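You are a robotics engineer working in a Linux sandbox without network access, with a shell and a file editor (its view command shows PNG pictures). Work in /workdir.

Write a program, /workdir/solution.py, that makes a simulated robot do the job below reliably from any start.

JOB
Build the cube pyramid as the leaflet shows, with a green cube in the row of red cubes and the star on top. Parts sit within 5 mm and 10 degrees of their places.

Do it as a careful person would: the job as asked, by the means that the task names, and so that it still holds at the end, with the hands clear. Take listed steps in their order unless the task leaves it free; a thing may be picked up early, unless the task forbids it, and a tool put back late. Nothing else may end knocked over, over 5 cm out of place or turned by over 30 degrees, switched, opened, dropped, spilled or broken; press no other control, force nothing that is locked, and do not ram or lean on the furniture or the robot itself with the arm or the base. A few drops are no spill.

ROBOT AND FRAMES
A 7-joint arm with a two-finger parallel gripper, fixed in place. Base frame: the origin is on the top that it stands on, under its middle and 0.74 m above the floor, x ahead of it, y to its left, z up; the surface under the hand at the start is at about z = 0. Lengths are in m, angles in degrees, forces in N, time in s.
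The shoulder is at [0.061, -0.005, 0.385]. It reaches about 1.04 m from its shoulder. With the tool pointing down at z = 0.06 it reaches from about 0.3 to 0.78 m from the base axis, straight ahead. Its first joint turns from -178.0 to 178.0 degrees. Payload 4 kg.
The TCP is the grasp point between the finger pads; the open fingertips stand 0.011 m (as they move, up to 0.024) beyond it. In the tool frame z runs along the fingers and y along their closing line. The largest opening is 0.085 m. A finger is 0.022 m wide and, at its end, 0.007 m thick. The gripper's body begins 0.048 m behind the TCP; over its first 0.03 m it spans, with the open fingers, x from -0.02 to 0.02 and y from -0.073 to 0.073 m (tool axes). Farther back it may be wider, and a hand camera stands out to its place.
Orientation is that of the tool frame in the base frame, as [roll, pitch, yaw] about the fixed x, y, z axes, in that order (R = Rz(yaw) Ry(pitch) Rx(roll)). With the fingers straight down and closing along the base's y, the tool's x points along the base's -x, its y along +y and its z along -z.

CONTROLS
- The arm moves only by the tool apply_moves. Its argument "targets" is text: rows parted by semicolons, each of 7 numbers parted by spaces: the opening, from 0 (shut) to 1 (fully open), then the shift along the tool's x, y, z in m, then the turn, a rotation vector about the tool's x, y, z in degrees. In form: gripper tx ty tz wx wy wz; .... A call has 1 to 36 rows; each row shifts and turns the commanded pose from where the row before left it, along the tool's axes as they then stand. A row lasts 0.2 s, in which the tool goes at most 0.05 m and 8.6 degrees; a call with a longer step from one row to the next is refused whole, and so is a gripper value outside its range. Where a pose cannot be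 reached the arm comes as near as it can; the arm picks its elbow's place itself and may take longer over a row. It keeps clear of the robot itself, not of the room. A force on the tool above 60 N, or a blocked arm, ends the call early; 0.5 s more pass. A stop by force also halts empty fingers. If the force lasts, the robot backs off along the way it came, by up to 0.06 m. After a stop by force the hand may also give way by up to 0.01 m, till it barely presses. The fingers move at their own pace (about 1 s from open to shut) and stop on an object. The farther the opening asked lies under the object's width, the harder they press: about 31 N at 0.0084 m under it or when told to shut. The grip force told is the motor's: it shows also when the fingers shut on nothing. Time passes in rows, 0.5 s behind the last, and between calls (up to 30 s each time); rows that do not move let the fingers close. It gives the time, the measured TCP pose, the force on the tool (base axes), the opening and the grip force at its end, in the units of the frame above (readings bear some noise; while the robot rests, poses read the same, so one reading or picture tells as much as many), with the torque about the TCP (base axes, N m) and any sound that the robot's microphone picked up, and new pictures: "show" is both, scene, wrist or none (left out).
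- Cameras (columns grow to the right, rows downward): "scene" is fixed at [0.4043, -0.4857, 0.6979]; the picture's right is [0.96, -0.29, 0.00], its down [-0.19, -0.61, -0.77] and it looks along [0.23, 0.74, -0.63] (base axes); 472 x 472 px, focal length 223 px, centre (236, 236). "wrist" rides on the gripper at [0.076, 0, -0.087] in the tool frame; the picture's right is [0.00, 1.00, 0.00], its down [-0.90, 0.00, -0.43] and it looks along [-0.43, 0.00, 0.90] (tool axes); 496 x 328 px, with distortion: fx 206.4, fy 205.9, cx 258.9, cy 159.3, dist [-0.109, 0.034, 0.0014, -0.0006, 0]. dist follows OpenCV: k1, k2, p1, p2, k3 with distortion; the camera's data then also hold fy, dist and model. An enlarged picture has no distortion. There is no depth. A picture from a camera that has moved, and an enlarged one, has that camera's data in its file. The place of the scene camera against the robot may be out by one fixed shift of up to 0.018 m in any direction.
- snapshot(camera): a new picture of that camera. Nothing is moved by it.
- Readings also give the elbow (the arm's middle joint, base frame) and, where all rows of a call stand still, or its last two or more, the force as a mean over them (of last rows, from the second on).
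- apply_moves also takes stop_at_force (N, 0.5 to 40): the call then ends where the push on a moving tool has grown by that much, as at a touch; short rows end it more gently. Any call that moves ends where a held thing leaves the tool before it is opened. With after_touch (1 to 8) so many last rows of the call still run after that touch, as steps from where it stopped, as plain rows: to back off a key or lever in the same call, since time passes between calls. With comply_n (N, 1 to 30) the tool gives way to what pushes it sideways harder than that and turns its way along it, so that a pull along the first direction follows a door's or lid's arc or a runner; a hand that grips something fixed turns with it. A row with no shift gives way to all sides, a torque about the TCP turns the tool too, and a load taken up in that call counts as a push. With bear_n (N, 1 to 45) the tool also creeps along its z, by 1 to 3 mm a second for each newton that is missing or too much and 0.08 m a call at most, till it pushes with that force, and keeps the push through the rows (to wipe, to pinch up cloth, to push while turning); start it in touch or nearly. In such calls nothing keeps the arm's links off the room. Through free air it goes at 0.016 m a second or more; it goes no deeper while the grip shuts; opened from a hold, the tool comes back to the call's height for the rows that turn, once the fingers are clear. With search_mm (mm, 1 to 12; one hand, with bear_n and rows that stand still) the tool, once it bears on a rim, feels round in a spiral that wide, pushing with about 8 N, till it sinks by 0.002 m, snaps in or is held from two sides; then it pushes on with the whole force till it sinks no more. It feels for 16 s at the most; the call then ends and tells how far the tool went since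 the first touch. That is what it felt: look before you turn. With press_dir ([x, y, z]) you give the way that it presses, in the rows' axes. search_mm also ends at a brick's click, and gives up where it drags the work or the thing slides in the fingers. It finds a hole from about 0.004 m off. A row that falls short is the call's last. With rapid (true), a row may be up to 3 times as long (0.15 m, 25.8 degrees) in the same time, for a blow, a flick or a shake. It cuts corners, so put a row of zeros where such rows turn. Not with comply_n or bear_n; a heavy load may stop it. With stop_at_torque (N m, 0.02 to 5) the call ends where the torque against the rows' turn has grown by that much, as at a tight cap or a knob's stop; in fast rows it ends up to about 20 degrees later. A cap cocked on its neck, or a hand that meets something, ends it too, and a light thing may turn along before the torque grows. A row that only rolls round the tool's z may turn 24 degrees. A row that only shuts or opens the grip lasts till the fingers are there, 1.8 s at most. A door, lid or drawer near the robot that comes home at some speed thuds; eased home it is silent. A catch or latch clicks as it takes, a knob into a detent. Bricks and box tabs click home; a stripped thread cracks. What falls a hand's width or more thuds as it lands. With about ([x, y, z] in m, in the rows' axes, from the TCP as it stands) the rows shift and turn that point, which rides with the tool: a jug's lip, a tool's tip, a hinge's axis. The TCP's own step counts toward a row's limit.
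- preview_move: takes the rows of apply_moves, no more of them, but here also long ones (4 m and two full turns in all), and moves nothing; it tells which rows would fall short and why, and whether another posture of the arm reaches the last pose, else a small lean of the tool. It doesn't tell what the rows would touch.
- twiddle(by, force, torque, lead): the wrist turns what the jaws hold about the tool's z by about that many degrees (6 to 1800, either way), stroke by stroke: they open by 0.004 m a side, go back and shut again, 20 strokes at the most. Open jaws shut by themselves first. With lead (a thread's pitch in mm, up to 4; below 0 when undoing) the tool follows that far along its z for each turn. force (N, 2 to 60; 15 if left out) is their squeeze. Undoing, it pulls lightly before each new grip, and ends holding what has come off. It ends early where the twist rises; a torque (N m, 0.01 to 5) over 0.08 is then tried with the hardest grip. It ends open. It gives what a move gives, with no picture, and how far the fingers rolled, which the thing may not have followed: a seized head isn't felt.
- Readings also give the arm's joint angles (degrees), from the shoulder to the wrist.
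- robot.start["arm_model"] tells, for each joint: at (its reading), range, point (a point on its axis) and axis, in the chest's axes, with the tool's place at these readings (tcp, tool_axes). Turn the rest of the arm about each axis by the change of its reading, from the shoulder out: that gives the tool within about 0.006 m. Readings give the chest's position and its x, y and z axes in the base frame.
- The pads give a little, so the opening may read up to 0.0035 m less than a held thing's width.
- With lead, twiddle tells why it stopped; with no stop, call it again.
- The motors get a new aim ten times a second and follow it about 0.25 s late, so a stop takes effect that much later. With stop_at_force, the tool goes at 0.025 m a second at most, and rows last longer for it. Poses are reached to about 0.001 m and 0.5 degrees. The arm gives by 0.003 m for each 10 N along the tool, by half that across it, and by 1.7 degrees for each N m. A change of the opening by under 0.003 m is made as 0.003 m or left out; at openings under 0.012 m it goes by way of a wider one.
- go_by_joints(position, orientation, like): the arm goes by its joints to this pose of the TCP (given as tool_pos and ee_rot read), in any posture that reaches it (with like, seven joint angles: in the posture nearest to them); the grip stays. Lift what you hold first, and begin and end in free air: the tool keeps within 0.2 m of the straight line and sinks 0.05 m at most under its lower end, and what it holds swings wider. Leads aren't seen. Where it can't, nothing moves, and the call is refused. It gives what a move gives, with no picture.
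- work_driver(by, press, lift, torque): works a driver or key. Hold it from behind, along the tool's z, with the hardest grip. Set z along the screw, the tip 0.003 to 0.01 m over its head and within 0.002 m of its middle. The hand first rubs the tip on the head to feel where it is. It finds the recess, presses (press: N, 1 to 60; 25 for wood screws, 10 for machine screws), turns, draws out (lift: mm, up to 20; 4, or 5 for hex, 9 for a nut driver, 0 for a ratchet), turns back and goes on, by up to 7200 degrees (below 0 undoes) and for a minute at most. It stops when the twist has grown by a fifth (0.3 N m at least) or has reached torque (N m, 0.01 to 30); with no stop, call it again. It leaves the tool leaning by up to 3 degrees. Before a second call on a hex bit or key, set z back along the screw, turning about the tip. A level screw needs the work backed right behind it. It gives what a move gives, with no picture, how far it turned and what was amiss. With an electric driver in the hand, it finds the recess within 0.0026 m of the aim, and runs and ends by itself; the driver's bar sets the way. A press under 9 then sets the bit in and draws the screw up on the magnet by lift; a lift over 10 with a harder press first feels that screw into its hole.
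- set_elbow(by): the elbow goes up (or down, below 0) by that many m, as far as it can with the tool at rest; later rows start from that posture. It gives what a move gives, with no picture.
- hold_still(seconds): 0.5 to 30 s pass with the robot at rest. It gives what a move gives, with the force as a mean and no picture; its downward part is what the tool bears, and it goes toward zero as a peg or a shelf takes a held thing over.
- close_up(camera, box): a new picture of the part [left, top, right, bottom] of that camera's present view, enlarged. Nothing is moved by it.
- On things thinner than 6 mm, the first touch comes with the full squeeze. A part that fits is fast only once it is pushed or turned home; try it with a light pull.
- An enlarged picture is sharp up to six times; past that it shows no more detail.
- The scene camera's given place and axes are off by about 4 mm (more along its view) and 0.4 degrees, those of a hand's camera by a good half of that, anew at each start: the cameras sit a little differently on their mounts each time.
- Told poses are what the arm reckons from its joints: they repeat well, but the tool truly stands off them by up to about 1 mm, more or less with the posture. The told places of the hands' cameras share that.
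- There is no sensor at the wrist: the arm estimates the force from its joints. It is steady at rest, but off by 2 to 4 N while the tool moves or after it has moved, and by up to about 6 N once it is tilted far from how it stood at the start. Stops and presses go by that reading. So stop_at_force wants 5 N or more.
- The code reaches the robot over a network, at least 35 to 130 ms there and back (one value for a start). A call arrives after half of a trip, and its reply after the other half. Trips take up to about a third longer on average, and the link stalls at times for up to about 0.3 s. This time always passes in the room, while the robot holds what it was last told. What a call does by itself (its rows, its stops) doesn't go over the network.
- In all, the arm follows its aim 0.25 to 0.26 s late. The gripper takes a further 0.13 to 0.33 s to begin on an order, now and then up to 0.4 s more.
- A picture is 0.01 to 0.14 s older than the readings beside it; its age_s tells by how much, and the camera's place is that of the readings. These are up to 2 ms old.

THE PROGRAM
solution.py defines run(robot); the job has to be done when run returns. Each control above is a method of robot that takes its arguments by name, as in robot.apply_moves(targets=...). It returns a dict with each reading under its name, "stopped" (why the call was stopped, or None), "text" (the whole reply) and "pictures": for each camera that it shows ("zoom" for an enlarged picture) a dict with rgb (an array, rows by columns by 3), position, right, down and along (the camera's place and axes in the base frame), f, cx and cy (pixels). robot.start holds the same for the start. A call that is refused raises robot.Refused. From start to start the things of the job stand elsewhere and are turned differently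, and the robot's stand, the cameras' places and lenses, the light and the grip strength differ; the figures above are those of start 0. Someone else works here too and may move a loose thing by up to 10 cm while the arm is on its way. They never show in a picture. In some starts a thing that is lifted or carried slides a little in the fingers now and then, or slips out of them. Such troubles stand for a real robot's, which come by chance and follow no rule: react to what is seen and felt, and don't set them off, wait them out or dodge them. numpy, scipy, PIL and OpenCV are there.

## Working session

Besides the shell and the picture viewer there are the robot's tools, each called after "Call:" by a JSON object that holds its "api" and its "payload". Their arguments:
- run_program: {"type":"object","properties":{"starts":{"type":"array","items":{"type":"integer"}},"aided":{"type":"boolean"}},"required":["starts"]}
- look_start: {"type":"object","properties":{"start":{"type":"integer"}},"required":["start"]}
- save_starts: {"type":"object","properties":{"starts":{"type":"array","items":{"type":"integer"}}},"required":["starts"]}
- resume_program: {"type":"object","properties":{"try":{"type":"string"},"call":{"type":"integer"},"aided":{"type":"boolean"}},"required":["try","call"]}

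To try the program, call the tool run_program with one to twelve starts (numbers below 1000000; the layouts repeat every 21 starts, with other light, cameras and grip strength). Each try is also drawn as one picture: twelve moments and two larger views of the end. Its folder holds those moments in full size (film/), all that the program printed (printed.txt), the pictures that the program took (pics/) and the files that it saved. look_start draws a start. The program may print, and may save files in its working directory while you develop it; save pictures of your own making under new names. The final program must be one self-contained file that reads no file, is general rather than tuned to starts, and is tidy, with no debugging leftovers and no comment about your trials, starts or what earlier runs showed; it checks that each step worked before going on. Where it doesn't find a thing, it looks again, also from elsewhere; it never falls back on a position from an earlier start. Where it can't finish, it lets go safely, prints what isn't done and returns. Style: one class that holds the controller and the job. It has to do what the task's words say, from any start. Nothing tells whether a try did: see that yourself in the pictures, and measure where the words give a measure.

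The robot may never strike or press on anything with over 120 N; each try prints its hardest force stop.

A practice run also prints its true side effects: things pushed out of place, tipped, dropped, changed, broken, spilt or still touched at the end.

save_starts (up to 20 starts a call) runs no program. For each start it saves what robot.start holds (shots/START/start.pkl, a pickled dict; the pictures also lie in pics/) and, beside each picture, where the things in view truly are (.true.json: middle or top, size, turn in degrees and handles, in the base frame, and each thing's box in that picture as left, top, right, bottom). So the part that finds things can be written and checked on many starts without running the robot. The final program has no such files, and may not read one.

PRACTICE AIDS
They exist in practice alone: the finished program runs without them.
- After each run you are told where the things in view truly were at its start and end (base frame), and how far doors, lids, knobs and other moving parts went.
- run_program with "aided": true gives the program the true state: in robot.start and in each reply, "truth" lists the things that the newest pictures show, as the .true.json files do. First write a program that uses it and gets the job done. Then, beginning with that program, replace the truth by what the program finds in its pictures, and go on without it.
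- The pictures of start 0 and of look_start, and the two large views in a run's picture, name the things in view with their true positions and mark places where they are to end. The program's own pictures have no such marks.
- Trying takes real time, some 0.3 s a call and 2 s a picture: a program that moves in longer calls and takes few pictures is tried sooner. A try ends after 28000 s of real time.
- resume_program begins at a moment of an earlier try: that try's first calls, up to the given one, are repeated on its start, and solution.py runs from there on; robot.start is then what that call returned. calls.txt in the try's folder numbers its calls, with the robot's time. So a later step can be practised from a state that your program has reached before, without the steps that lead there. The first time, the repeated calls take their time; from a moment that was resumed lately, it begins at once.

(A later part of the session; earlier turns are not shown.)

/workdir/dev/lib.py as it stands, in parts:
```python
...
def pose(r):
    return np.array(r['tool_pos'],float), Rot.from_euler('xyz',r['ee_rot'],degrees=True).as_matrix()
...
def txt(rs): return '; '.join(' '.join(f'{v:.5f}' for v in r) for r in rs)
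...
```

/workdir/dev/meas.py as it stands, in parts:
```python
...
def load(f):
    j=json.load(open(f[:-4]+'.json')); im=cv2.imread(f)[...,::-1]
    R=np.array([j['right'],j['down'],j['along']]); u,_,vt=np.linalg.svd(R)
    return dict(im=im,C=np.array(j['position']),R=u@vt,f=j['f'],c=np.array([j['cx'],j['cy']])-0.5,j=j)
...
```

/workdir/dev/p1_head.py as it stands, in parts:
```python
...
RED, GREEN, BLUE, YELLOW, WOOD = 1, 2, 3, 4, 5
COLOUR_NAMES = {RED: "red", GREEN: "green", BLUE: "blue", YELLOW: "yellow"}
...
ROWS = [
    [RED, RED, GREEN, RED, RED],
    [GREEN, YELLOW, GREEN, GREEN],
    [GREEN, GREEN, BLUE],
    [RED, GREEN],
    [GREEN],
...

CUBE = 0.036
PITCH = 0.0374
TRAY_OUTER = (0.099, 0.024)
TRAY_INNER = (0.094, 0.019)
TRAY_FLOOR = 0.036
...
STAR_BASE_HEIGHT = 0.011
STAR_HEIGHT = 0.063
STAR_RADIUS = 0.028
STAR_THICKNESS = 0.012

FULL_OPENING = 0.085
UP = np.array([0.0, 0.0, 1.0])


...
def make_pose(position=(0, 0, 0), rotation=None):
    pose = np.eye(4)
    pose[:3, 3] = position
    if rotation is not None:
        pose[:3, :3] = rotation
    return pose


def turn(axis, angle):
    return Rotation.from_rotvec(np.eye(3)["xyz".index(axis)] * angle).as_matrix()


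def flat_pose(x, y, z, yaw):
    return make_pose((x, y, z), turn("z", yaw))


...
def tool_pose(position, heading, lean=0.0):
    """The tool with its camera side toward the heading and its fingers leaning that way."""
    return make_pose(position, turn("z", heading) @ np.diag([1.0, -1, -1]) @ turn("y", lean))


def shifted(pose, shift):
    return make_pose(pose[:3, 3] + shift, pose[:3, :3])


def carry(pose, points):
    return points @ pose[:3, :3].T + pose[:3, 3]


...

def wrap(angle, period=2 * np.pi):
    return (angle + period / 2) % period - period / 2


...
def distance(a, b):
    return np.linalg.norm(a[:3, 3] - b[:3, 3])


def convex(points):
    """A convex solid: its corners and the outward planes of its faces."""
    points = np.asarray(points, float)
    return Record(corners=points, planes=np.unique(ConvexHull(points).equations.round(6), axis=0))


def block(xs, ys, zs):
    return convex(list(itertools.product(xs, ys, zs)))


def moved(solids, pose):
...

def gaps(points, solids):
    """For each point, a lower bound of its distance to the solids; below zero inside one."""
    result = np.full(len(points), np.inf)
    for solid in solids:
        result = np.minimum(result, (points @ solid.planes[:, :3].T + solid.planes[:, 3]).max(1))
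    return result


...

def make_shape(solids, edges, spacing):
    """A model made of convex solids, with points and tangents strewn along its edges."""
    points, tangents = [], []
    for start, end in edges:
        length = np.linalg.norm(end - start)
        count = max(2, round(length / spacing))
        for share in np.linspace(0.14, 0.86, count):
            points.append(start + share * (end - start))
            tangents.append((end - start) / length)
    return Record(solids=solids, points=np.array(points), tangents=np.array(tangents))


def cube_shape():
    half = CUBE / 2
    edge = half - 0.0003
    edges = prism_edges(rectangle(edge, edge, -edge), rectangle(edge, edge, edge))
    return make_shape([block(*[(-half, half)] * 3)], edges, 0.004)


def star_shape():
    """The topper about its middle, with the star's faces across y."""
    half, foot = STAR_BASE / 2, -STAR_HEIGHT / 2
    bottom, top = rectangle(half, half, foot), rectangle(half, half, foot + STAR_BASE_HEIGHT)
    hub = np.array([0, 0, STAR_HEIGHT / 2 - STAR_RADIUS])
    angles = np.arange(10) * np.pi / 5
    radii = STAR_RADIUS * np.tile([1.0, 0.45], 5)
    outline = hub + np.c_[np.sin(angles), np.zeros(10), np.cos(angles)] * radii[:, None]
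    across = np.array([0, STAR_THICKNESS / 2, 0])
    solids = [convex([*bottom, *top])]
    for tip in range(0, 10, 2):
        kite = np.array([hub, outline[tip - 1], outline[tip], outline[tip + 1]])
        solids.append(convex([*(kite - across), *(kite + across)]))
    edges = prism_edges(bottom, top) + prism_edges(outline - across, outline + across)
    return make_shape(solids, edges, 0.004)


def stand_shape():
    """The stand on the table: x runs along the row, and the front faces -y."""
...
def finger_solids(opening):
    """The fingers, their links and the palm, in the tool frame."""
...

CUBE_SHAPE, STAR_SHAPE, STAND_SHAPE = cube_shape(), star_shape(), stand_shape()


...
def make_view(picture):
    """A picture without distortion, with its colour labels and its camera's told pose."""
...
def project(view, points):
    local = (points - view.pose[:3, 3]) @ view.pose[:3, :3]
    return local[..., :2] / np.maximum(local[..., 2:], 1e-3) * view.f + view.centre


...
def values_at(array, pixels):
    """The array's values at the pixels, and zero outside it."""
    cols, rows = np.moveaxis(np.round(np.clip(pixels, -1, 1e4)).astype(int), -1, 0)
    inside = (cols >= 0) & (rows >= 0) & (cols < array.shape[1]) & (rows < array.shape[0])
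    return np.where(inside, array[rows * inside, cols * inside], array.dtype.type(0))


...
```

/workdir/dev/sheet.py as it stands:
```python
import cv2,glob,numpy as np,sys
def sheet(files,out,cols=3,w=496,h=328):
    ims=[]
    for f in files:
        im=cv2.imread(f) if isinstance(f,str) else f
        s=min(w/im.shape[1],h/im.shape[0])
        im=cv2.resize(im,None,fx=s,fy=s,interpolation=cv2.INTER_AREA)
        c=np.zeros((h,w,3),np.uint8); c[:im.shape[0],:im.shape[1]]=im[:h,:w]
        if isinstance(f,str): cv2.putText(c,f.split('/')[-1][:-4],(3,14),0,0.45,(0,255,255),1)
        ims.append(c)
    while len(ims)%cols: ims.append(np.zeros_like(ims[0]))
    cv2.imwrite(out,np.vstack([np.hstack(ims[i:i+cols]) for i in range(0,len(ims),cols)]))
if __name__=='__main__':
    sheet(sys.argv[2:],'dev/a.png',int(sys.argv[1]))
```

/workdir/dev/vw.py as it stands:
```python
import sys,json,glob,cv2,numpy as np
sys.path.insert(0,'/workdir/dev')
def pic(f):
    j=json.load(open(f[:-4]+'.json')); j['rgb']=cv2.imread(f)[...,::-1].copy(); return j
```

```bash
cd /workdir; cat > dev/t5.py <<'E'
import pickle,json,numpy as np
for s in range(40):
    d=pickle.load(open(f'shots/{s}/start.pkl','rb'))
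    T=json.load(open(f'shots/{s}/pics/000_scene.true.json'))['things']
    P=np.array([t['centre'] for t in T])[:,:2]-[0.06,0]
    b=np.degrees(np.arctan2(P[:,1],P[:,0])); r=np.hypot(*P.T)
    D=np.linalg.norm(P[:,None]-P[None],axis=2)+np.eye(len(P))
    if s<24: print(s,len(T),d['tool_pos'],d['joint angles'],'b',b.min().round(),b.max().round(),'r',r.min().round(2),r.max().round(2),'nn',D.min().round(3))
print([k for k in d]); print(d['arm_model'])
E
python3 dev/t5.py; cat runs/006_start0/calls.txt | cut -c1-160 | head -30; cat solution.py | tail -30
```

```text
0 16 [0.4043, 0.1978, 0.2694] [8.3, 24.2, -28.9, 107.2, 14.4, 52.0, 135.7] b -12.0 59.0 r 0.18 0.74 nn 0.076
1 16 [0.4801, 0.2542, 0.3397] [14.2, 30.5, -27.4, 81.6, 14.2, 71.3, 137.0] b 13.0 80.0 r 0.28 0.78 nn 0.064
2 16 [0.5085, 0.192, 0.3578] [0.6, 31.4, -37.5, 79.9, 19.1, 75.1, 141.0] b -51.0 50.0 r 0.18 0.79 nn 0.068
3 16 [0.4906, 0.1453, 0.3016] [-9.3, 32.1, -43.1, 92.8, 23.7, 64.6, 140.2] b 9.0 104.0 r 0.27 0.78 nn 0.078
4 16 [0.2261, 0.371, 0.3274] [61.5, 18.2, -5.5, 100.1, 1.9, 61.9, 112.4] b 12.0 91.0 r 0.25 0.82 nn 0.064
5 16 [0.2266, 0.386, 0.3185] [62.5, 20.4, -5.3, 98.5, 2.1, 61.2, 111.7] b 6.0 104.0 r 0.25 0.82 nn 0.09
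6 16 [0.4303, 0.3238, 0.2567] [35.2, 33.4, -9.1, 90.0, 5.9, 57.0, 133.9] b -3.0 79.0 r 0.24 0.72 nn 0.067
7 16 [0.2912, 0.4587, 0.3013] [58.1, 33.1, -8.3, 81.3, 5.0, 66.0, 112.9] b 10.0 89.0 r 0.26 0.79 nn 0.064
8 16 [0.5406, 0.1565, 0.2574] [-4.8, 40.6, -39.1, 86.3, 27.4, 63.0, 139.9] b 2.0 55.0 r 0.12 0.8 nn 0.063
9 16 [0.2198, 0.441, 0.3255] [67.1, 25.9, -4.2, 88.4, 2.0, 65.8, 108.4] b 13.0 89.0 r 0.22 0.72 nn 0.069
10 16 [0.1132, 0.4422, 0.3168] [80.2, 23.5, -3.9, 94.0, 1.7, 62.7, 95.3] b 48.0 100.0 r 0.3 0.85 nn 0.066
11 16 [0.4985, -0.2154, 0.3041] [-9.3, 30.6, 26.8, 87.4, -14.6, 65.5, -141.0] b -33.0 37.0 r 0.21 0.86 nn 0.061
12 16 [0.5395, -0.0802, 0.3022] [21.8, 36.0, 52.3, 88.8, -29.7, 70.0, -144.4] b 9.0 89.0 r 0.25 0.84 nn 0.067
13 16 [0.5382, 0.0772, 0.3318] [-22.8, 38.5, -56.5, 83.4, 32.5, 75.3, 143.9] b -17.0 76.0 r 0.15 0.97 nn 0.077
14 16 [0.3422, 0.2737, 0.3277] [36.8, 16.7, -9.1, 102.3, 2.9, 61.3, 133.1] b -22.0 43.0 r 0.13 0.82 nn 0.069
15 15 [0.5406, 0.0556, 0.2798] [-27.7, 45.2, -62.0, 88.7, 41.4, 71.4, 139.1] b -6.0 67.0 r 0.22 0.78 nn 0.068
16 16 [0.4719, 0.1106, 0.3116] [-22.0, 32.6, -56.9, 97.0, 29.4, 66.8, 137.2] b -62.0 58.0 r 0.19 0.69 nn 0.066
17 16 [0.0957, 0.3637, 0.3002] [79.7, 15.2, -5.6, 110.1, 1.8, 54.8, 93.9] b -22.0 70.0 r 0.19 0.76 nn 0.076
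18 16 [0.4477, 0.2107, 0.3402] [4.7, 25.4, -34.7, 91.5, 15.3, 67.9, 137.4] b 12.0 73.0 r 0.29 0.82 nn 0.076
19 16 [0.0809, -0.5373, 0.2669] [-77.0, 38.2, 19.1, 79.6, -13.0, 64.3, -82.1] b -84.0 -16.0 r 0.2 0.76 nn 0.069
20 16 [0.4058, 0.3578, 0.2745] [40.8, 32.7, -8.0, 87.4, 5.0, 60.2, 130.0] b -27.0 35.0 r 0.16 0.84 nn 0.067
21 16 [0.542, -0.0401, 0.2781] [23.2, 35.5, 45.4, 91.4, -27.2, 64.6, -151.2] b -12.0 59.0 r 0.18 0.74 nn 0.076
22 16 [0.4291, 0.1321, 0.2746] [-14.0, 28.0, -47.1, 106.9, 24.6, 55.8, 136.0] b 13.0 80.0 r 0.29 0.78 nn 0.063
23 16 [0.2859, -0.4255, 0.2685] [-58.1, 30.8, 6.2, 91.6, -3.7, 57.8, -114.5] b -51.0 50.0 r 0.18 0.79 nn 0.068
['stopped', 'text', 'time', 'tool_pos', 'ee_rot', 'contact_force', 'ft_torque', 'gripper_width', 'gripper_force', 'joint angles', 'elbow', 'chest position', 'chest axes', 'pictures', 'arm_model']
{'at': [35.15, 18.67, -9.92, 99.78, 3.58, 61.88, 133.65], 'range': [[-175.0, 175.0], [-126.0, 126.0], [-175.0, 175.0], [2.0, 145.0], [-175.0, 175.0], [-117.0, 117.0], [-175.0, 175.0]], 'point': [[0.06, 0.0, -0.1283], [0.0631, -0.0044, 0.0], [0.1218, 0.0292, 0.1993], [0.1724, 0.0725, 0.399], [0.2951, 0.2097, 0.3011], [0.3595, 0.2773, 0.2511], [0.3594, 0.2774, 0.0837]], 'axis': [[0.0, 0.0, 1.0], [-0.5757, 0.8177, 0.0], [-0.2617, -0.1843, -0.9474], [-0.7005, 0.7115, 0.0551], [-0.6099, -0.6369, 0.4716], [-0.7223, 0.6916, 0.0], [0.0002, 0.0002, 1.0]], 'slides': [False, False, False, False, False, False, False], 'tcp': [0.3594, 0.2774, -0.0584], 'tool_axes': [[-1.0, 0.0018, 0.0002], [0.0018, 1.0, -0.0002], [-0.0002, -0.0002, -1.0]]}
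1 2.8 s apply_moves
2 6.0 s apply_moves
3 8.0 s apply_moves
4 8.1 s close_up
5 11.1 s apply_moves
6 11.2 s close_up
7 12.5 s apply_moves
8 13.4 s apply_moves
9 13.5 s close_up
10 14.8 s apply_moves
11 15.6 s apply_moves
12 15.8 s close_up
13 19.4 s apply_moves
14 19.6 s close_up
15 21.0 s apply_moves
16 21.1 s close_up
17 22.5 s apply_moves
18 24.0 s apply_moves
19 25.1 s apply_moves
20 25.2 s close_up
21 27.1 s apply_moves
22 27.2 s close_up
23 28.0 s apply_moves
24 28.1 s close_up
25 29.7 s apply_moves
26 30.6 s apply_moves
27 30.7 s close_up
28 32.0 s apply_moves
29 33.0 s apply_moves
30 35.3 s apply_moves
        rv=Rotation.from_matrix(st['aim'][:3,:3].T@T[:3,:3]).as_rotvec()
        r=robot.preview_move(targets=txt([[1,*(st['aim'][:3,:3].T@(T[:3,3]-st['aim'][:3,3])),*np.degrees(rv)]])); pr('pv',T[:3,3],{k:v for k,v in r.items() if k not in('text','pictures')})
    gj(tool_pose((.42,.1,.3),0.2),[13,20,0,100,0,60,0])
    for p in ((.42,.1,.3),(.5,-.1,.2),(.55,0,.15),(.55,0,.1),(.55,0,.08),(.55,0,.079),(.55,0.0005,.079),(.55,0.001,.079),(.55,0.0015,.079),(.55,0.002,.079),(.5505,0.002,.079),(.551,0.002,.079),(.5515,0.002,.079),(.33,.1,.15)): go(tool_pose(p,0.2))
    a=np.radians(152-90)
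    for lean in (-.2,-.35,-.5,-.65): pv(tool_pose((.154,.159,.03),a,lean))
    for lean in (-.2,-.35,-.5,-.65): pv(tool_pose((.162,.068,.03),np.radians(-18),lean))
    for x in (.15,.14,.13,.12): pv(tool_pose((x,.068,.03),np.radians(20),-.55))
    for r in (.2,.25,.3,.35):
      for z in (.2,.3,.4): pv(tool_pose((.06+r*.17,r,z),1.4,0))
    for r in (.96,.97,.98): pv(tool_pose((.06+r,0,.025),0,1.2))
    for r in (.72,.73,.74): pv(tool_pose((.06+r,0,.033),0,0))
    # star
    go(tool_pose((.776,.138,.11),np.radians(21)),g=.5)
    go(tool_pose((.776,.138,.05),np.radians(21)),show='wrist')
    go(tool_pose((.776,.138,.05),np.radians(21)),g=0)
    go(tool_pose((.776,.138,.1),np.radians(21)))
    robot.close_up(camera='wrist',box=[160,130,360,262])
    go(tool_pose((.5,-.1,.25),np.radians(0)))
    go(tool_pose((.5,-.25,.3),np.radians(-90),1.2))
    go(tool_pose((.5,-.25,.4),np.radians(-90),1.9))
    v=make_view(robot.start['pictures']['scene']); px=project(v,st['aim'][:3,3]).astype(int).tolist()
    robot.close_up(camera='scene',box=[px[0]-35,px[1]-35,px[0]+35,px[1]+35])
    go(tool_pose((.5,-.1,.25),np.radians(0)))
    go(tool_pose((.593,-.088,.11),np.radians(15)))
    go(tool_pose((.593,-.088,.06),np.radians(15)),step=.004,stop_at_force=10)
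    pr(st['r']['tool_pos'])
    px=project(v,np.array([.593,-.088,.05])).astype(int).tolist()
    robot.close_up(camera='scene',box=[px[0]-35,px[1]-35,px[0]+35,px[1]+35])
    st['aim']=P(st['r']); go(st['aim'],g=.5); go(shifted(st['aim'],[0,0,.06]))
```

```bash
cd /workdir; cat > dev/t5.py <<'E'
import pickle,json,numpy as np
for s in range(21):
    T=json.load(open(f'shots/{s}/pics/000_scene.true.json'))['things']
    P=np.array([t['centre'] for t in T])[:,:2]-[0.06,0]
    b=np.degrees(np.arctan2(P[:,1],P[:,0])); r=np.hypot(*P.T)
    k=b>78
    if k.any(): print(s,[(int(x),round(float(y),2)) for x,y in zip(b[k],r[k])])
E
python3 dev/t5.py; python3 dev/sheet.py 3 shots/{3,5,10,17,19,4}/pics/000_scene.png; cat runs/008_start0/printed.txt | grep pv | cut -c1-260 | sed -n 1,30p
```

```text
1 [(80, 0.52)]
3 [(82, 0.28), (82, 0.44), (104, 0.28)]
4 [(91, 0.44), (90, 0.34)]
5 [(92, 0.47), (103, 0.43), (101, 0.25), (82, 0.37)]
6 [(79, 0.32)]
7 [(87, 0.4), (89, 0.32)]
9 [(80, 0.52), (88, 0.32)]
10 [(84, 0.31), (99, 0.3), (94, 0.39), (78, 0.44)]
12 [(88, 0.37)]
```

View /workdir/dev/a.png

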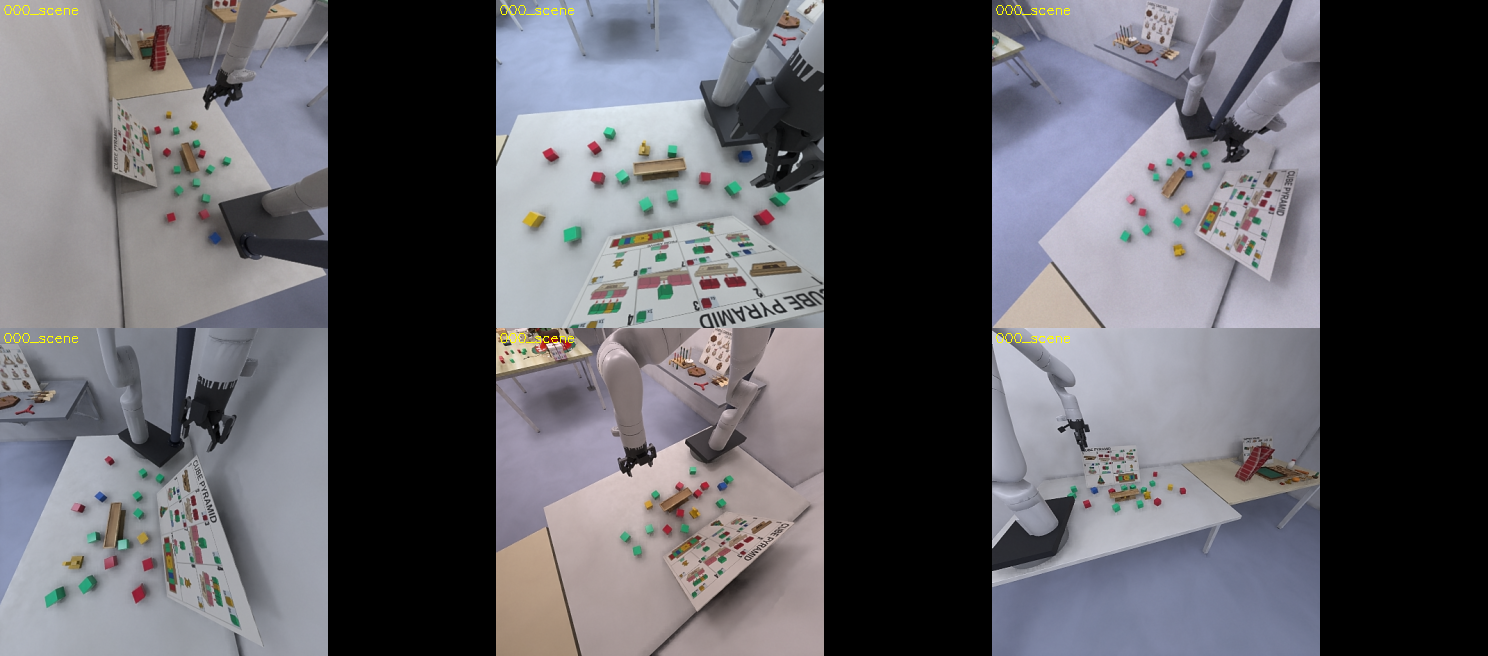

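```bash
cd /workdir; cat > dev/probe.py <<'E'

def run(robot):
    import re
    st={'aim':make_pose(robot.start['tool_pos'],Rotation.from_euler('xyz',robot.start['ee_rot'],degrees=True).as_matrix())}
    def gj(T,like):
        r=robot.go_by_joints(position=T[:3,3].tolist(),orientation=Rotation.from_matrix(T[:3,:3]).as_euler('xyz',degrees=True).tolist(),like=like); st['aim']=T; return r
    def rowsof(Ts):
        a=st['aim']; out=[]
        for T in Ts:
            d=np.linalg.inv(a)@T; out.append([1,*d[:3,3],*Rotation.from_matrix(d[:3,:3]).as_rotvec(degrees=True)]); a=T
        return txt(out)
    gj(tool_pose((.45,-.05,.36),0),[0,20,0,100,0,60,0])
    pol=lambda r,b,z: tool_pose((.06+r*np.cos(b),r*np.sin(b),z),b)
    first=True
    for r in (.25,.3,.35,.45,.6):
        line=[]
        for z in (.035,.11,.2,.3,.36,.42):
            B=[30]+list(range(48,118,2))
            q=robot.preview_move(targets=rowsof([pol(r,np.radians(b),z) for b in B]))
            if first and 'would fall short' in q: print(q['text'][:700]); print({k:str(v)[:200] for k,v in q.items() if k!='text'}); first=False
            m=re.search(r'rows? (\d+)',str(q.get('would fall short','')))
            line.append(B[int(m.group(1))-1] if m else None)
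        print(r,line)
    v=make_view(robot.start['pictures']['scene'])
    robot.close_up(camera='scene',box=[0,0,236,236])
    r=gj(tool_pose((.3,-.45,.5),np.radians(120),1.9),[-50,20,0,100,0,60,0]); print(r['joint angles'])
    r=robot.snapshot(camera='wrist'); print(list(r))
    r=gj(tool_pose((.45,-.05,.36),2.),[0,20,40,100,0,60,100]); print(r['joint angles'],r['elbow'])
    r=robot.set_elbow(by=0.3); print(r['joint angles'],r['elbow'],r['tool_pos'],r['text'])
E
cat dev/p1_head.py dev/lib.py dev/probe.py > solution.py
```

```text
(no output)
```

Call:
{"api": "run_program", "payload": {"starts": [0]}}

```text
start 0: the program crashed; ended at 12 s after 33 calls; force stops 0; side effects: none; picture: runs/009_start0/film.png
truly, at the start (base frame, m): cube middle [0.431, 0.265, 0.018], turned 153.0 degrees; cube middle [0.388, 0.171, 0.018], turned -90.0 degrees; cube middle [0.767, -0.028, 0.018], turned -53.0 degrees; cube middle [0.466, 0.188, 0.018], turned 99.0 degrees; cube middle [0.593, -0.088, 0.018], turned -75.0 degrees; cube middle [0.426, -0.076, 0.018], turned -164.0 degrees; cube middle [0.56, 0.249, 0.018], turned 165.0 degrees; cube middle [0.578, 0.132, 0.018], turned -49.0 degrees; cube middle [0.8, 0.041, 0.018], turned 131.0 degrees; cube middle [0.667, 0.162, 0.018], turned -3.0 degrees; cube middle [0.282, 0.165, 0.018], turned 38.0 degrees; cube middle [0.154, 0.159, 0.018], turned 152.0 degrees; cube middle [0.577, 0.017, 0.018], turned -164.0 degrees; cube middle [0.415, 0.036, 0.018], turned 55.0 degrees; cube middle [0.243, 0.235, 0.018], turned 5.0 degrees; star topper middle [0.776, 0.138, 0.032], turned -159.0 degrees
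truly, at the end (base frame, m): cube middle [0.431, 0.265, 0.018], turned 153.0 degrees; cube middle [0.388, 0.171, 0.018], turned -90.0 degrees; cube middle [0.767, -0.028, 0.018], turned -53.0 degrees; cube middle [0.466, 0.188, 0.018], turned 99.0 degrees; cube middle [0.593, -0.088, 0.018], turned -75.0 degrees; cube middle [0.426, -0.076, 0.018], turned -164.0 degrees; cube middle [0.56, 0.249, 0.018], turned 165.0 degrees; cube middle [0.578, 0.132, 0.018], turned -49.0 degrees; cube middle [0.8, 0.041, 0.018], turned 131.0 degrees; cube middle [0.667, 0.162, 0.018], turned -3.0 degrees; cube middle [0.282, 0.165, 0.018], turned 38.0 degrees; cube middle [0.154, 0.159, 0.018], turned 152.0 degrees; cube middle [0.577, 0.017, 0.018], turned -164.0 degrees; cube middle [0.415, 0.036, 0.018], turned 55.0 degrees; cube middle [0.243, 0.235, 0.018], turned 5.0 degrees; star topper middle [0.776, 0.138, 0.032], turned -159.0 degrees
would fall short: row 30, 31, 32, 33, 34, 35, 36 (row 30: the arm would meet the robot's body; short by 0.011 m and 3.0 degrees; no clear posture reaches the last pose from here)
{'stopped': 'None', 'would fall short': "row 30, 31, 32, 33, 34, 35, 36 (row 30: the arm would meet the robot's body; short by 0.011 m and 3.0 degrees; no clear posture reaches the last pose from here)", 'pictures': '{}'}
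0.25 [104, 108, 108, 110, 108, 110]
0.3 [None, None, None, None, None, None]
0.35 [None, None, None, None, None, None]
0.45 [None, None, None, None, None, None]
0.6 [None, None, None, None, None, None]
Traceback (most recent call last):
  File "solution.py", line 391, in run
    r=gj(tool_pose((.3,-.45,.5),np.radians(120),1.9),[-50,20,0,100,0,60,0]); print(r['joint angles'])
  File "solution.py", line 371, in gj
    r=robot.go_by_joints(position=T[:3,3].tolist(),orientation=Rotation.from_matrix(T[:3,:3]).as_euler('xyz',degrees=True).tolist(),like=like); st['aim']=T; return r
Refused: it found no way there; nothing moved
```

```bash
cd /workdir; cat runs/007_start17/printed.txt | cut -c1-300 | head; cat runs/007_start10/printed.txt | cut -c1-300 | head -4; python3 dev/sheet.py 3 runs/007_start17/film/*  2>/dev/null; ls runs/007_start17/film runs/007_start10/film; cat > dev/t6.py <<'E'
from vw import *
from p1_head import *
for s in range(40):
    v=make_view(pic(f'shots/{s}/pics/000_scene.png'))
    p=project(v,np.array([[-0.055,0.165,0.95],[-0.055,0.165,0.6]]))
    if (p>0).all() and (p<472).all(): print(s,p.round())
E
cd dev; python3 t6.py
```

```text
go [0.0957 0.3637 0.42  ] err mm [  0.1  -0.1 -39.6] deg [ 0.4 -0.1  0. ] [72.6, 10.0, -13.8, 100.7, 2.6, 69.2, 92.9] stopped in row 3: the arm was blocked (arm near the robot's body); the commanded pose is now the measured one 2.1 F [-0.2, -1.0, -1.5] 0.085 0.1
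go [0.477  0.2666 0.42  ] err mm [-1.1  0.7 -1. ] deg [-0.28  0.    0.33] [32.5, 27.4, 8.5, 68.7, -11.7, 87.3, 111.3] None 5.3 F [0.5, -0.4, -0.1] 0.085 0.0
go [0.477  0.2666 0.42  ] err mm [ 1.7 -1.8 -0.1] deg [ 0.36  0.06 -0.25] [50.5, 20.4, 29.1, 81.6, -13.8, 72.6, 24.4] None 9.2 F [-1.3, 0.4, 0.0] 0.085 0.1
go [0.477  0.2666 0.42  ] err mm [ 0.5  0.6 -0.1] deg [-0.15 -0.15 -0.2 ] [66.9, 29.6, 50.1, 74.0, -14.4, 82.6, -65.1] None 12.3 F [0.1, -0.9, 0.0] 0.085 0.0
done
go [0.1132 0.4422 0.42  ] err mm [-0.2 -1.   0.9] deg [ 0.2 -0.   0. ] [77.2, 19.0, -8.4, 80.9, 2.8, 80.2, 94.4] None 1.6 F [0.1, -1.5, -0.4] 0.0853 0.0
go [0.2685 0.474  0.42  ] err mm [ 0.6  0.2 -0.6] deg [-0.06  0.22  0.18] [57.1, 37.0, -15.7, 53.6, 5.2, 98.2, 152.2] None 3.3 F [0.5, -0.8, 2.2] 0.0853 0.0
go [0.2685 0.474  0.42  ] err mm [-1.   0.2  0. ] deg [-0.22 -0.2  -0.4 ] [63.7, 26.5, 3.7, 69.9, -9.6, 81.1, 72.5] None 6.3 F [1.0, 0.8, 0.8] 0.0853 0.0
go [0.2685 0.474  0.42  ] err mm [ 0.7  0.2 -0.7] deg [ 0.28 -0.02  0.13] [83.3, 23.6, 23.7, 76.2, -6.8, 73.7, -18.5] None 9.2 F [0.6, -0.9, -0.2] 0.0853 0.1
runs/007_start10/film:
00_0s.png
01_0s.png
02_6s.png
03_6s.png
04_6s.png
05_6s.png
06_12s.png
07_12s.png
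08_12s.png
09_12s.png
10_12s.png
11_12s.png

runs/007_start17/film:
00_0s.png
01_0s.png
02_5s.png
03_5s.png
04_5s.png
05_5s.png
06_12s.png
07_12s.png
08_12s.png
09_12s.png
10_13s.png
11_13s.png
7 [[145.  63.]
 [163. 181.]]
```

```bash
cd /workdir; cat > dev/t6.py <<'E'
from vw import *
from p1_head import *
from sheet import sheet
import glob
out=[]
for f in sorted(glob.glob('shots/*/pics/000_scene.png')+glob.glob('runs/*/pics/*wrist.png')):
    v=make_view(pic(f))
    P=np.array([[-0.055,0.165,z] for z in (0.6,0.7,0.8,0.9,1.0)])
    p=project(v,P)
    if values_at(v.valid,p)[1:3].all():
        print(f,v.pose[:3,3].round(2))
        im=np.clip(v.image*190,0,255).astype(np.uint8)[...,::-1].copy()
        for q in p: cv2.circle(im,tuple(int(x) for x in q),2,(0,0,255),-1)
        out.append(im)
sheet(out[:6],'a.png',3,520,520)
E
cd dev; python3 t6.py
```

```text
shots/7/pics/000_scene.png [ 0.4  -0.48  0.7 ]
```

View /workdir/dev/a.png

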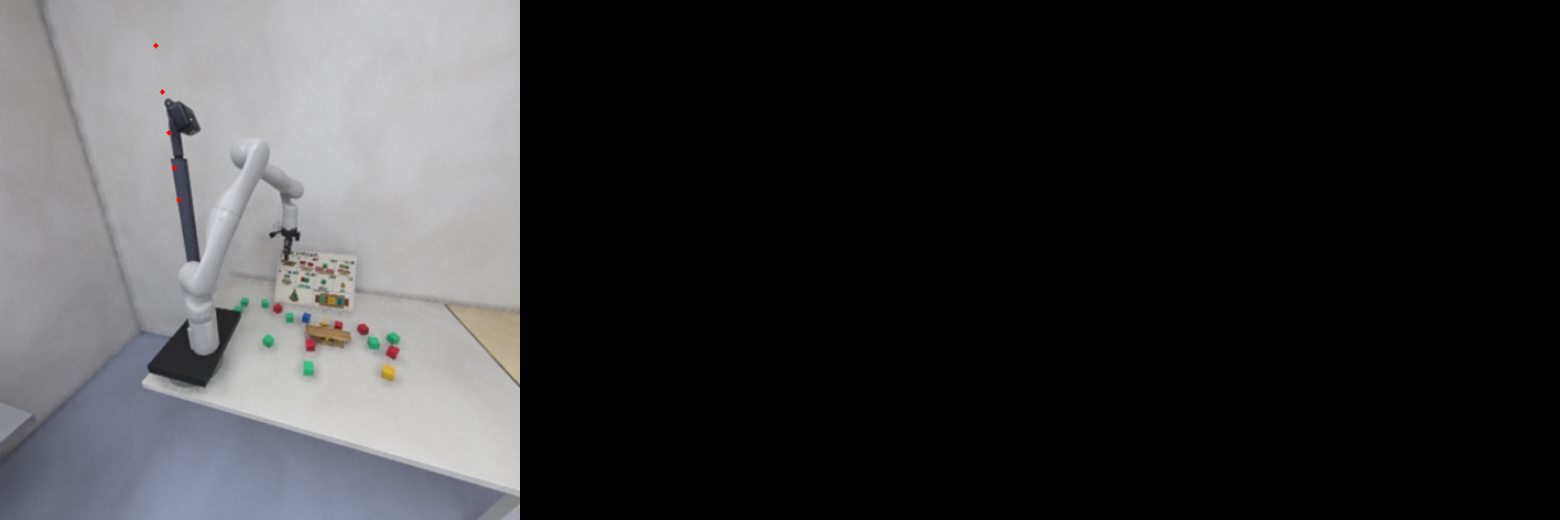

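```bash
cd /workdir; python3 - <<'E'
import json
for s in range(40):
    for t in json.load(open(f'shots/{s}/pics/000_scene.true.json'))['things']:
        if t['centre'][2]>0.05 or t['name'] not in('cube','star topper'): print(s,t)
E
```

```text
36 {'name': 'leaflet', 'centre': [0.378, 0.462, 0.133], 'size': [0.42, 0.193, 0.265], 'yaw': 2.0, 'tilt': 0, 'foot_top_z': [0.0, 0.265], 'box': [150, 200, 241, 269]}
```

```bash
cd /workdir/dev; python3 - <<'E'
s=open('p1_head.py').read()
s=s.replace('''CUBE = 0.036
PITCH = 0.0374
''','''# Coloured spots of the leaflet's print: colour, way right of its middle, way up from its foot.
LEAFLET_PRINT = [
    (RED, 0.078, 0.201), (RED, 0.021, 0.207), (RED, -0.03, 0.227), (RED, -0.074, 0.232),
    (RED, -0.064, 0.139), (RED, 0.026, 0.044), (RED, 0.175, 0.044), (GREEN, 0.052, 0.044),
    (GREEN, -0.097, 0.048), (GREEN, 0.049, 0.226), (GREEN, 0.05, 0.14), (GREEN, -0.041, 0.138),
    (GREEN, 0.158, 0.044), (GREEN, 0.163, 0.233), (BLUE, 0.142, 0.045), (BLUE, -0.14, 0.169),
    (YELLOW, 0.101, 0.044), (YELLOW, 0.15, 0.136),
]
LEAFLET_LEAN = np.radians(30)

CUBE = 0.036
PITCH = 0.0375
''')
s=s.replace('''STAR_HEIGHT = 0.063
''','''STAR_SOCKET = 0.008
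STAR_HEIGHT = 0.063
''')
s=s.replace('''FULL_OPENING = 0.085
UP = np.array([0.0, 0.0, 1.0])
''','''SHOULDER = np.array([0.06, 0.0, 0.385])
UPPER_ARM, FOREARM, HAND_LENGTH = 0.4208, 0.314, 0.3095
FULL_OPENING = 0.0853
GRIP_DEPTH = 0.015
LIFT = 0.078
TOUCH_FORCE = 10
HELD_BOX = [125, 85, 395, 265]

X, Y, UP = np.eye(3)
''')
s=s.replace('''def shifted(pose, shift):''','''def tool_state(pose):
    """A tool pose as x, y, z, heading and lean."""
    return np.array([*pose[:3, 3], np.arctan2(pose[0, 1], -pose[1, 1]),
                     np.arctan2(pose[2, 0], -pose[2, 2])])


def shifted(pose, shift):''')
s=s.replace('''def wrap(angle''','''def bearing_of(point):
    return np.arctan2(point[1] - SHOULDER[1], point[0] - SHOULDER[0])


def wrap(angle''')
s=s.replace('''def gaps(points, solids):
    """For each point, a lower bound of its distance to the solids; below zero inside one."""
    result = np.full(len(points), np.inf)
    for solid in solids:
        result = np.minimum(result, (points @ solid.planes[:, :3].T + solid.planes[:, 3]).max(1))
    return result
''','''def packed(solids):
    """The solids as two arrays, each solid filled up to twelve corners and eight planes."""
    corners = np.array([np.resize(solid.corners, (12, 3)) for solid in solids])
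    return Record(corners=np.dstack([corners, np.ones(corners.shape[:2])]),
                  planes=np.array([np.resize(solid.planes, (8, 4)) for solid in solids]))


def separation(pack, pose, other):
    """A lower bound of the gap between the pack at the pose and the other; below 0 if they meet."""
    def beyond(planes, corners):
        heights = corners.swapaxes(0, 1).reshape(-1, 4) @ planes.swapaxes(0, 1).reshape(-1, 4).T
        return heights.reshape(12, len(corners), 8, len(planes)).min(0).max(1)

    return np.maximum(beyond(other.planes, pack.corners @ pose.T),
                      beyond(pack.planes @ np.linalg.inv(pose), other.corners).T).min()
''')
s=s.replace('''def make_shape(solids, edges, spacing):
    """A model made of convex solids, with points and tangents strewn along its edges."""
    points, tangents = [], []
    for start, end in edges:
        length = np.linalg.norm(end - start)
        count = max(2, round(length / spacing))
        for share in np.linspace(0.14, 0.86, count):
            points.append(start + share * (end - start))
            tangents.append((end - start) / length)
    return Record(solids=solids, points=np.array(points), tangents=np.array(tangents))
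''','''def make_shape(solids, edges, **details):
    """A model made of convex solids, with points strewn along its edges and through its core."""
    points, tangents = [], []
    for start, end in edges:
        length = np.linalg.norm(end - start)
        for share in np.linspace(0.14, 0.86, max(2, round(length / 0.004))):
            points.append(start + share * (end - start))
            tangents.append((end - start) / length)
    core = [0.375 * (a + b) + 0.25 * solid.corners.mean(0) for solid in solids
            for a, b in itertools.combinations_with_replacement(solid.corners, 2)]
    return Record(solids=solids, points=np.array(points), tangents=np.array(tangents),
                  core=np.array(core), **details)
''')
s=s.replace('''    return make_shape([block(*[(-half, half)] * 3)], edges, 0.004)
''','''    return make_shape([block(*[(-half, half)] * 3)], edges, height=CUBE, symmetry=4,
                      rests=[make_pose(half * UP)],
                      holds=[Record(centre=np.zeros(3), axis=Y, width=CUBE)])
''')
s=s.replace('''    return make_shape(solids, edges, 0.004)


def stand_shape''','''    corners = np.vstack([solid.corners for solid in solids])
    rests = [make_pose(-foot * UP)]
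    for lying in (turn("x", np.radians(104)), turn("y", np.radians(83))):
        rests.append(make_pose(-(corners @ lying[2]).min() * UP, lying))
    holds = [Record(centre=hub, axis=Y, width=STAR_THICKNESS),
             Record(centre=outline[2] * UP, axis=X, width=2 * outline[2, 0])]
    return make_shape(solids, edges, height=STAR_HEIGHT, symmetry=2, rests=rests, holds=holds)


def stand_shape''')
s=s.replace('''    return make_shape(solids, edges, 0.004)


def finger_reach''','''    return make_shape(solids, edges)


def finger_reach''')
s=s.replace('''CUBE_SHAPE, STAR_SHAPE, STAND_SHAPE = cube_shape(), star_shape(), stand_shape()
''','''def hand_solids(opening):
    """The fingers with the gripper's body, the wrist and the cameras, in the tool frame."""
    return finger_solids(opening) + [
        block((-0.042, 0.042), (-0.042, 0.042), (-0.26, -0.095)),
        block((-0.05, 0.05), (-0.06, 0.06), (-0.36, -0.26)),
        block((0.03, 0.1), (-0.015, 0.015), (-0.127, -0.08)),
        block((-0.056, -0.03), (-0.021, 0.021), (-0.123, -0.082)),
        block((0.03, 0.081), (-0.048, 0.048), (-0.17, -0.136))]


CUBE_SHAPE, STAR_SHAPE, STAND_SHAPE = cube_shape(), star_shape(), stand_shape()
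ARM_LINKS = [packed([block((0.15, UPPER_ARM + 0.04), (-0.05, 0.05), (-0.045, 0.045))]),
             packed([block((-FOREARM, 0.0), (-0.05, 0.05), (-0.045, 0.045))])]
ROBOT_BODY = [block((-0.11, 0.11), (-0.11, 0.11), (0.0, 0.07)),
              block((-0.115, 0.125), (-0.145, 0.225), (0.065, 0.105)),
              block((0.0, 0.12), (-0.06, 0.06), (0.1, 0.4)),
              block((-0.09, -0.02), (0.13, 0.2), (0.1, 0.8)),
              block((-0.08, 0.04), (0.07, 0.26), (0.78, 0.9))]
TABLE = block((-2, 2), (-2, 2), (-0.1, 0.0))
LEAFLET_CARD = convex([(x, y, z) for x in (-0.215, 0.215)
                       for y, z in ((-0.005, 0.0), (0.148, 0.265), (0.2, 0.0))])
LEAFLET_ROOM = [convex([(x, y, z) for x in (-0.222, 0.222)
                        for y, z in ((-0.018, 0.0), (0.142, 0.277), (0.21, 0.277), (0.21, 0.0))]),
                block((-2, 2), (0.2, 1), (0, 2))]
''')
open('p1_head.py','w').write(s)
E
cat > t7.py <<'E'
from p1_head import *
for r in STAR_SHAPE.rests:
    c=np.vstack([carry(r,s.corners) for s in STAR_SHAPE.solids]); k=np.argsort(c[:,2])[:8]; print(r[2,3].round(4)); print(c[k].round(4).tolist())
print([ (len(s.corners),len(s.planes)) for s in hand_solids(.05)+STAR_SHAPE.solids+LEAFLET_ROOM])
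E
python3 t7.py
```

```text
0.0315
[[-0.0215, -0.0215, 0.0], [0.0215, -0.0215, 0.0], [0.0215, 0.0215, 0.0], [-0.0215, 0.0215, 0.0], [-0.0215, -0.0215, 0.011], [0.0215, -0.0215, 0.011], [0.0215, 0.0215, 0.011], [-0.0215, 0.0215, 0.011]]
0.0159
[[0.0215, 0.0251, 0.0], [-0.0215, 0.0251, 0.0], [0.0, -0.0291, 0.0025], [-0.0215, 0.0358, 0.0027], [0.0215, 0.0358, 0.0027], [-0.0074, -0.0118, 0.0068], [0.0074, -0.0118, 0.0068], [0.0074, -0.0118, 0.0068]]
0.0252
[[-0.0286, -0.0215, 0.0], [-0.0286, 0.0215, 0.0], [0.0153, 0.006, 0.0002], [0.0153, -0.006, 0.0002], [-0.0177, 0.0215, 0.0013], [-0.0177, -0.0215, 0.0013], [-0.017, -0.006, 0.0065], [-0.017, 0.006, 0.0065]]
[(8, 6), (10, 7), (12, 8), (10, 7), (12, 8), (8, 6), (8, 6), (8, 6), (8, 6), (8, 6), (8, 6), (8, 6), (8, 6), (8, 6), (8, 6), (8, 6), (8, 6), (8, 6)]
```

```bash
cd /workdir/dev; sed -i 's/np.radians(104)/np.radians(106.6)/' p1_head.py
cat > p3_arm.py <<'E'


# Arm and plans

def pose_from(reply):
    return make_pose(reply["tool_pos"], Rotation.from_euler("xyz", reply["ee_rot"], True).as_matrix())


def link_poses(tool):
    """The upper arm and the forearm, elbow up, for a tool pose; None if it is out of reach."""
    wrist = tool[:3, 3] - HAND_LENGTH * tool[:3, 2]
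    span = np.linalg.norm(wrist - SHOULDER)
    if not 0.255 < span < 0.727:
        return None
    rise = np.arcsin((wrist - SHOULDER)[2] / span)
    upper = rise + np.arccos((UPPER_ARM ** 2 + span ** 2 - FOREARM ** 2) / (2 * UPPER_ARM * span))
    lower = rise - np.arccos((FOREARM ** 2 + span ** 2 - UPPER_ARM ** 2) / (2 * FOREARM * span))
    swing = turn("z", bearing_of(wrist))
    links = make_pose(SHOULDER, swing @ turn("y", -upper)), make_pose(wrist, swing @ turn("y", -lower))
    return links if links[1][:3, 0] @ tool[:3, 2] > np.cos(np.radians(110)) else None


def wrist_roll(tool):
    """How far the tool's heading is turned from the way that the arm points."""
    return wrap(tool_state(tool)[3] - bearing_of(tool[:3, 3] - HAND_LENGTH * tool[:3, 2]))


def clearance(tool, hand, room):
    """How far the hand and the arm stay from the room at a tool pose; -1 if it is out of reach."""
    links = link_poses(tool)
    if links is None:
        return -1.0
    return min(separation(pack, pose, room) for pack, pose in zip([hand, *ARM_LINKS], [tool, *links]))


def backed_off(tool, rise=LIFT):
    """The tool drawn back and up by that height, halfway between its axis and the vertical."""
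    way = UP - tool[:3, 2]
    return shifted(tool, way * rise / way[2])


def steps_between(start, end, stride, swing):
    """Poses from one tool pose to another, at most a stride and a swing apart."""
    rotation = Rotation.from_matrix(start[:3, :3].T @ end[:3, :3]).as_rotvec()
    count = int(max(distance(start, end) / stride, np.linalg.norm(rotation) / swing)) + 1
    return [make_pose(start[:3, 3] + share * (end[:3, 3] - start[:3, 3]),
                      start[:3, :3] @ Rotation.from_rotvec(share * rotation).as_matrix())
            for share in np.arange(1, count + 1) / count]


def poses_along(states, stride, swing):
    """Tool poses along a line of tool states, with a pause at each corner."""
    poses = []
    for start, end in itertools.pairwise(states):
        change = end - start
        count = np.ceil(max(np.linalg.norm(change[:3]) / stride, np.linalg.norm(change[3:]) / swing))
        for share in np.r_[0, np.arange(1, count + 1) / count] if count else []:
            state = start + share * change
            poses.append(tool_pose(state[:3], *state[3:]))
    return poses


def routes(start, end):
    """Lines of tool states from one state to another, the lower and straighter ones first."""
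    for radius, share in [(None, 0.5), *itertools.product((0.45, 0.33, 0.6), (0.5, 0, 1))]:
        for height in (0.0, 0.16, 0.22, 0.3, 0.38):
            first, last = start.copy(), end.copy()
            first[2], last[2] = max(start[2], height), max(end[2], height)
            middle = []
            if radius:
                bearing = (bearing_of(start) + bearing_of(end)) / 2
                middle = [np.r_[(SHOULDER + radius * turn("z", bearing) @ X)[:2], max(first[2], last[2]),
                                (start + share * (end - start))[3:]]]
            yield [start, first, *middle, last, end]


def row_text(poses, opening):
    """The rows that lead through the poses, in the form that apply_moves takes."""
    rows = []
    for start, end in itertools.pairwise(poses):
        step = np.linalg.inv(start) @ end
        numbers = [opening / FULL_OPENING, *step[:3, 3], *Rotation.from_matrix(step[:3, :3]).as_rotvec(True)]
        rows.append(" ".join(f"{number:.6f}" for number in numbers))
    return "; ".join(rows)


def righted(shape, pose):
    """The same pose, but for a cube with its axes renamed so that z points most nearly up."""
    if shape is not CUBE_SHAPE:
        return pose
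    top = np.abs(pose[2, :3]).argmax()
    x, z = pose[:3, (top + 1) % 3], pose[:3, top] * np.sign(pose[2, top])
    return make_pose(pose[:3, 3], np.c_[x, np.cross(z, x), z])


def alike_poses(shape, pose):
    return [pose @ flat_pose(0, 0, 0, 2 * np.pi * i / shape.symmetry) for i in range(shape.symmetry)]


def grasp_choices(part):
    """The ways to grip a part, the plainest first: upright, square on and with room to spare."""
    grasps = []
    leans = np.radians([0, *range(-55, 0, 5), *range(5, 80, 5)])
    skews = np.radians([0, 8, -8, 16, -16, 24, -24])
    for (rank, hold), pose in itertools.product(enumerate(part.shape.holds), alike_poses(part.shape, part.pose)):
        axis, centre = pose[:3, :3] @ hold.axis, carry(pose, hold.centre)
        if abs(axis[2]) > 0.5:
            continue
        for lean, skew in itertools.product(leans, skews):
            heading = np.arctan2(axis[1], axis[0]) - np.pi / 2 + skew
            tool = tool_pose(centre + 0.006 * abs(np.sin(lean)) * UP, heading, lean)
            tool = shifted(tool, -GRIP_DEPTH * tool[:3, 2])
            roll = abs(wrist_roll(tool))
            for slack, tight in ((0.02, 0), (0.01, 0.2)) if roll < np.radians(150) else ():
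                grasps.append(Record(tool=tool, part_pose=pose, hold=hold, lean=lean,
                                     opening=min(hold.width + 0.03 * abs(skew) + slack, FULL_OPENING),
                                     cost=abs(lean) + 4 * abs(skew) + 0.05 * roll ** 2 + tight + rank))
    return sorted(grasps, key=lambda grasp: grasp.cost)


def grip_of(grasp):
    """The part's pose in the tool frame once the closing fingers have squared it."""
    grip = np.linalg.inv(grasp.tool) @ grasp.part_pose
    grip[:3, :3] = Rotation.align_vectors(-Y, grip[:3, :3] @ grasp.hold.axis)[0].as_matrix() @ grip[:3, :3]
    grip[1, 3] = 0
    return grip


def pyramid_slots():
    """The places of the parts in the stand's frame, in the leaflet's order."""
    slots, below = [], []
    for level, colours in enumerate(ROWS):
        row = [Record(colour=colour, shape=CUBE_SHAPE, level=level, entry=0.0, rests_on=below[i:i + 2],
                      name=f"{COLOUR_NAMES[colour]} cube {i + 1} of row {level + 1}",
                      pose=flat_pose((i - (len(colours) - 1) / 2) * PITCH, 0,
                                     TRAY_FLOOR + (level + 0.5) * CUBE, 0))
               for i, colour in enumerate(colours)]
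        below = row
        if level == 0:
            for slot in row[1], row[3]:
                slot.pose[0, 3] *= 1 + 0.0005 / PITCH
            row = [row[0], row[1], row[4], row[3], row[2]]
        for slot in row[:4] if level == 0 else row[1:]:
            slot.entry = 0.002 * (-np.sign(slot.pose[0, 3]) if level == 0 else 1)
        slots += row
    seat = shifted(below[0].pose, (CUBE / 2 - STAR_SOCKET + STAR_HEIGHT / 2) * UP)
    return slots + [Record(colour=YELLOW, shape=STAR_SHAPE, level=len(ROWS), entry=0.0, rests_on=below,
                           name="star", pose=seat)]
E
cat > p4_job.py <<'E'


class PyramidBuilder:
    """The controller and the job. A step that goes wrong raises RuntimeError and is planned anew."""

    def __init__(self, robot):
        self.robot = robot
        self.slots = pyramid_slots()
        self.mount = np.eye(4)
        self.stand = None
        self.leaflet = None
        self.table_patch = None
        self.parts = []
        self.held = None
        self.opening = FULL_OPENING
        self.read(robot.start)
        self.aim = self.tool

    # Moving

    def read(self, reply):
        self.tool = pose_from(reply)
        self.width = reply["gripper_width"]
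        self.joints = np.radians(reply["joint angles"])

    def follow(self, poses, **options):
        """Move through closely spaced poses; tells whether nothing stopped the arm."""
        for first in range(0, len(poses), 36):
            batch = poses[first:first + 36]
            reply = self.robot.apply_moves(targets=row_text([self.aim, *batch], self.opening), **options)
            self.read(reply)
            self.aim = batch[-1]
            if reply["stopped"]:
                self.resume_after(reply["stopped"], batch)
            if self.held and self.width < self.held.hold.width - 0.006:
                self.held = None
                raise RuntimeError("the part slipped out of the fingers")
            if reply["stopped"]:
                return False
        return True

    def resume_after(self, reason, batch):
        """Take up the commanded pose that a stop has left."""
        self.aim = self.tool

    def move(self, goal, stride=0.03):
        if not self.follow(steps_between(self.aim, goal, stride, np.radians(7))):
            raise RuntimeError("the arm was stopped on its way")

    def feel_toward(self, goal):
        """Move slowly, and no farther than to a touch; tells whether the way was free."""
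        return self.follow(steps_between(self.aim, goal, 0.005, np.radians(2)), stop_at_force=TOUCH_FORCE)

    def set_opening(self, opening):
        self.opening = opening
        self.follow([self.aim])

    def settle(self, goal, tolerance):
        """Creep up on the goal until the measured pose is within the tolerance sideways."""
        for attempt in range(10):
            miss = goal[:3, 3] - self.tool[:3, 3]
            if np.linalg.norm(miss[:2]) < tolerance * (1 + attempt / 8) and abs(miss[2]) < 0.001:
                return
            self.move(make_pose(self.aim[:3, 3] + 0.7 * miss, goal[:3, :3]))

    def can_follow(self, poses):
        """Whether the robot's own preview finds the poses in reach."""
        poses = poses[::-1][::len(poses) // 36 + 1][::-1]
        return "would fall short" not in self.robot.preview_move(
            targets=row_text([self.aim, *poses], self.opening))

    def travel(self, goal):
        """Go through free air to the goal by the lowest route that is clear."""
        self.raise_elbow()
        start, end = tool_state(self.aim), tool_state(goal)
        roll = self.joints[6] + wrap(wrist_roll(self.aim) - self.joints[6])
        change = wrap(end[3] - wrist_roll(goal)) - wrap(start[3] - roll) + wrist_roll(goal) - roll
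        end[3] = start[3] + change
        load = moved(self.held.shape.solids, self.held.grip) if self.held else []
        hand, room = packed(hand_solids(max(self.width, self.opening)) + load), self.room()
        ends = [(pose, clearance(pose, hand, room) - 0.003) for pose in (self.aim, goal)]
        for route in routes(start, end):
            if all(clearance(pose, hand, room) > min(0.015, *(gap + 0.2 * distance(pose, at) for at, gap in ends))
                   for pose in poses_along(route, 0.02, np.radians(5))):
                poses = poses_along(route, 0.04, np.radians(8)) + [goal]
                if self.can_follow(poses):
                    if not self.follow(poses):
                        raise RuntimeError("the arm was stopped on its way")
                    return
        raise RuntimeError("no clear route")

    def raise_elbow(self):
        if abs(self.joints[2]) > np.radians(20):
            self.read(self.robot.set_elbow(by=0.3))

    def room(self, without=()):
        """All that the arm has to keep clear of."""
        solids = [TABLE, *ROBOT_BODY] + self.solids_of([part for part in self.parts if part not in without])
        if self.leaflet is None:
            return packed(solids + [block((0.2, 2), (-2, 2), (0, 0.06))])
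        return packed(solids + moved(LEAFLET_ROOM, self.leaflet) + moved(STAND_SHAPE.solids, self.stand))

    @staticmethod
    def solids_of(parts):
        return [solid for part in parts for solid in moved(part.shape.solids, part.pose)]

    # Seeing

    def look(self, box=None):
        """A view from the wrist camera, enlarged if a box is given."""
        if box is None:
            view = make_view(self.robot.snapshot(camera="wrist")["pictures"]["wrist"])
        else:
            view = make_view(self.robot.close_up(camera="wrist", box=box)["pictures"]["zoom"])
        view.pose = view.told @ self.mount
        view.hand = moved(finger_solids(self.width), self.tool)
        if self.held:
            view.hand += moved(self.held.shape.solids, self.tool @ self.held.grip)
        return view
E
```

```text
(no output)
```

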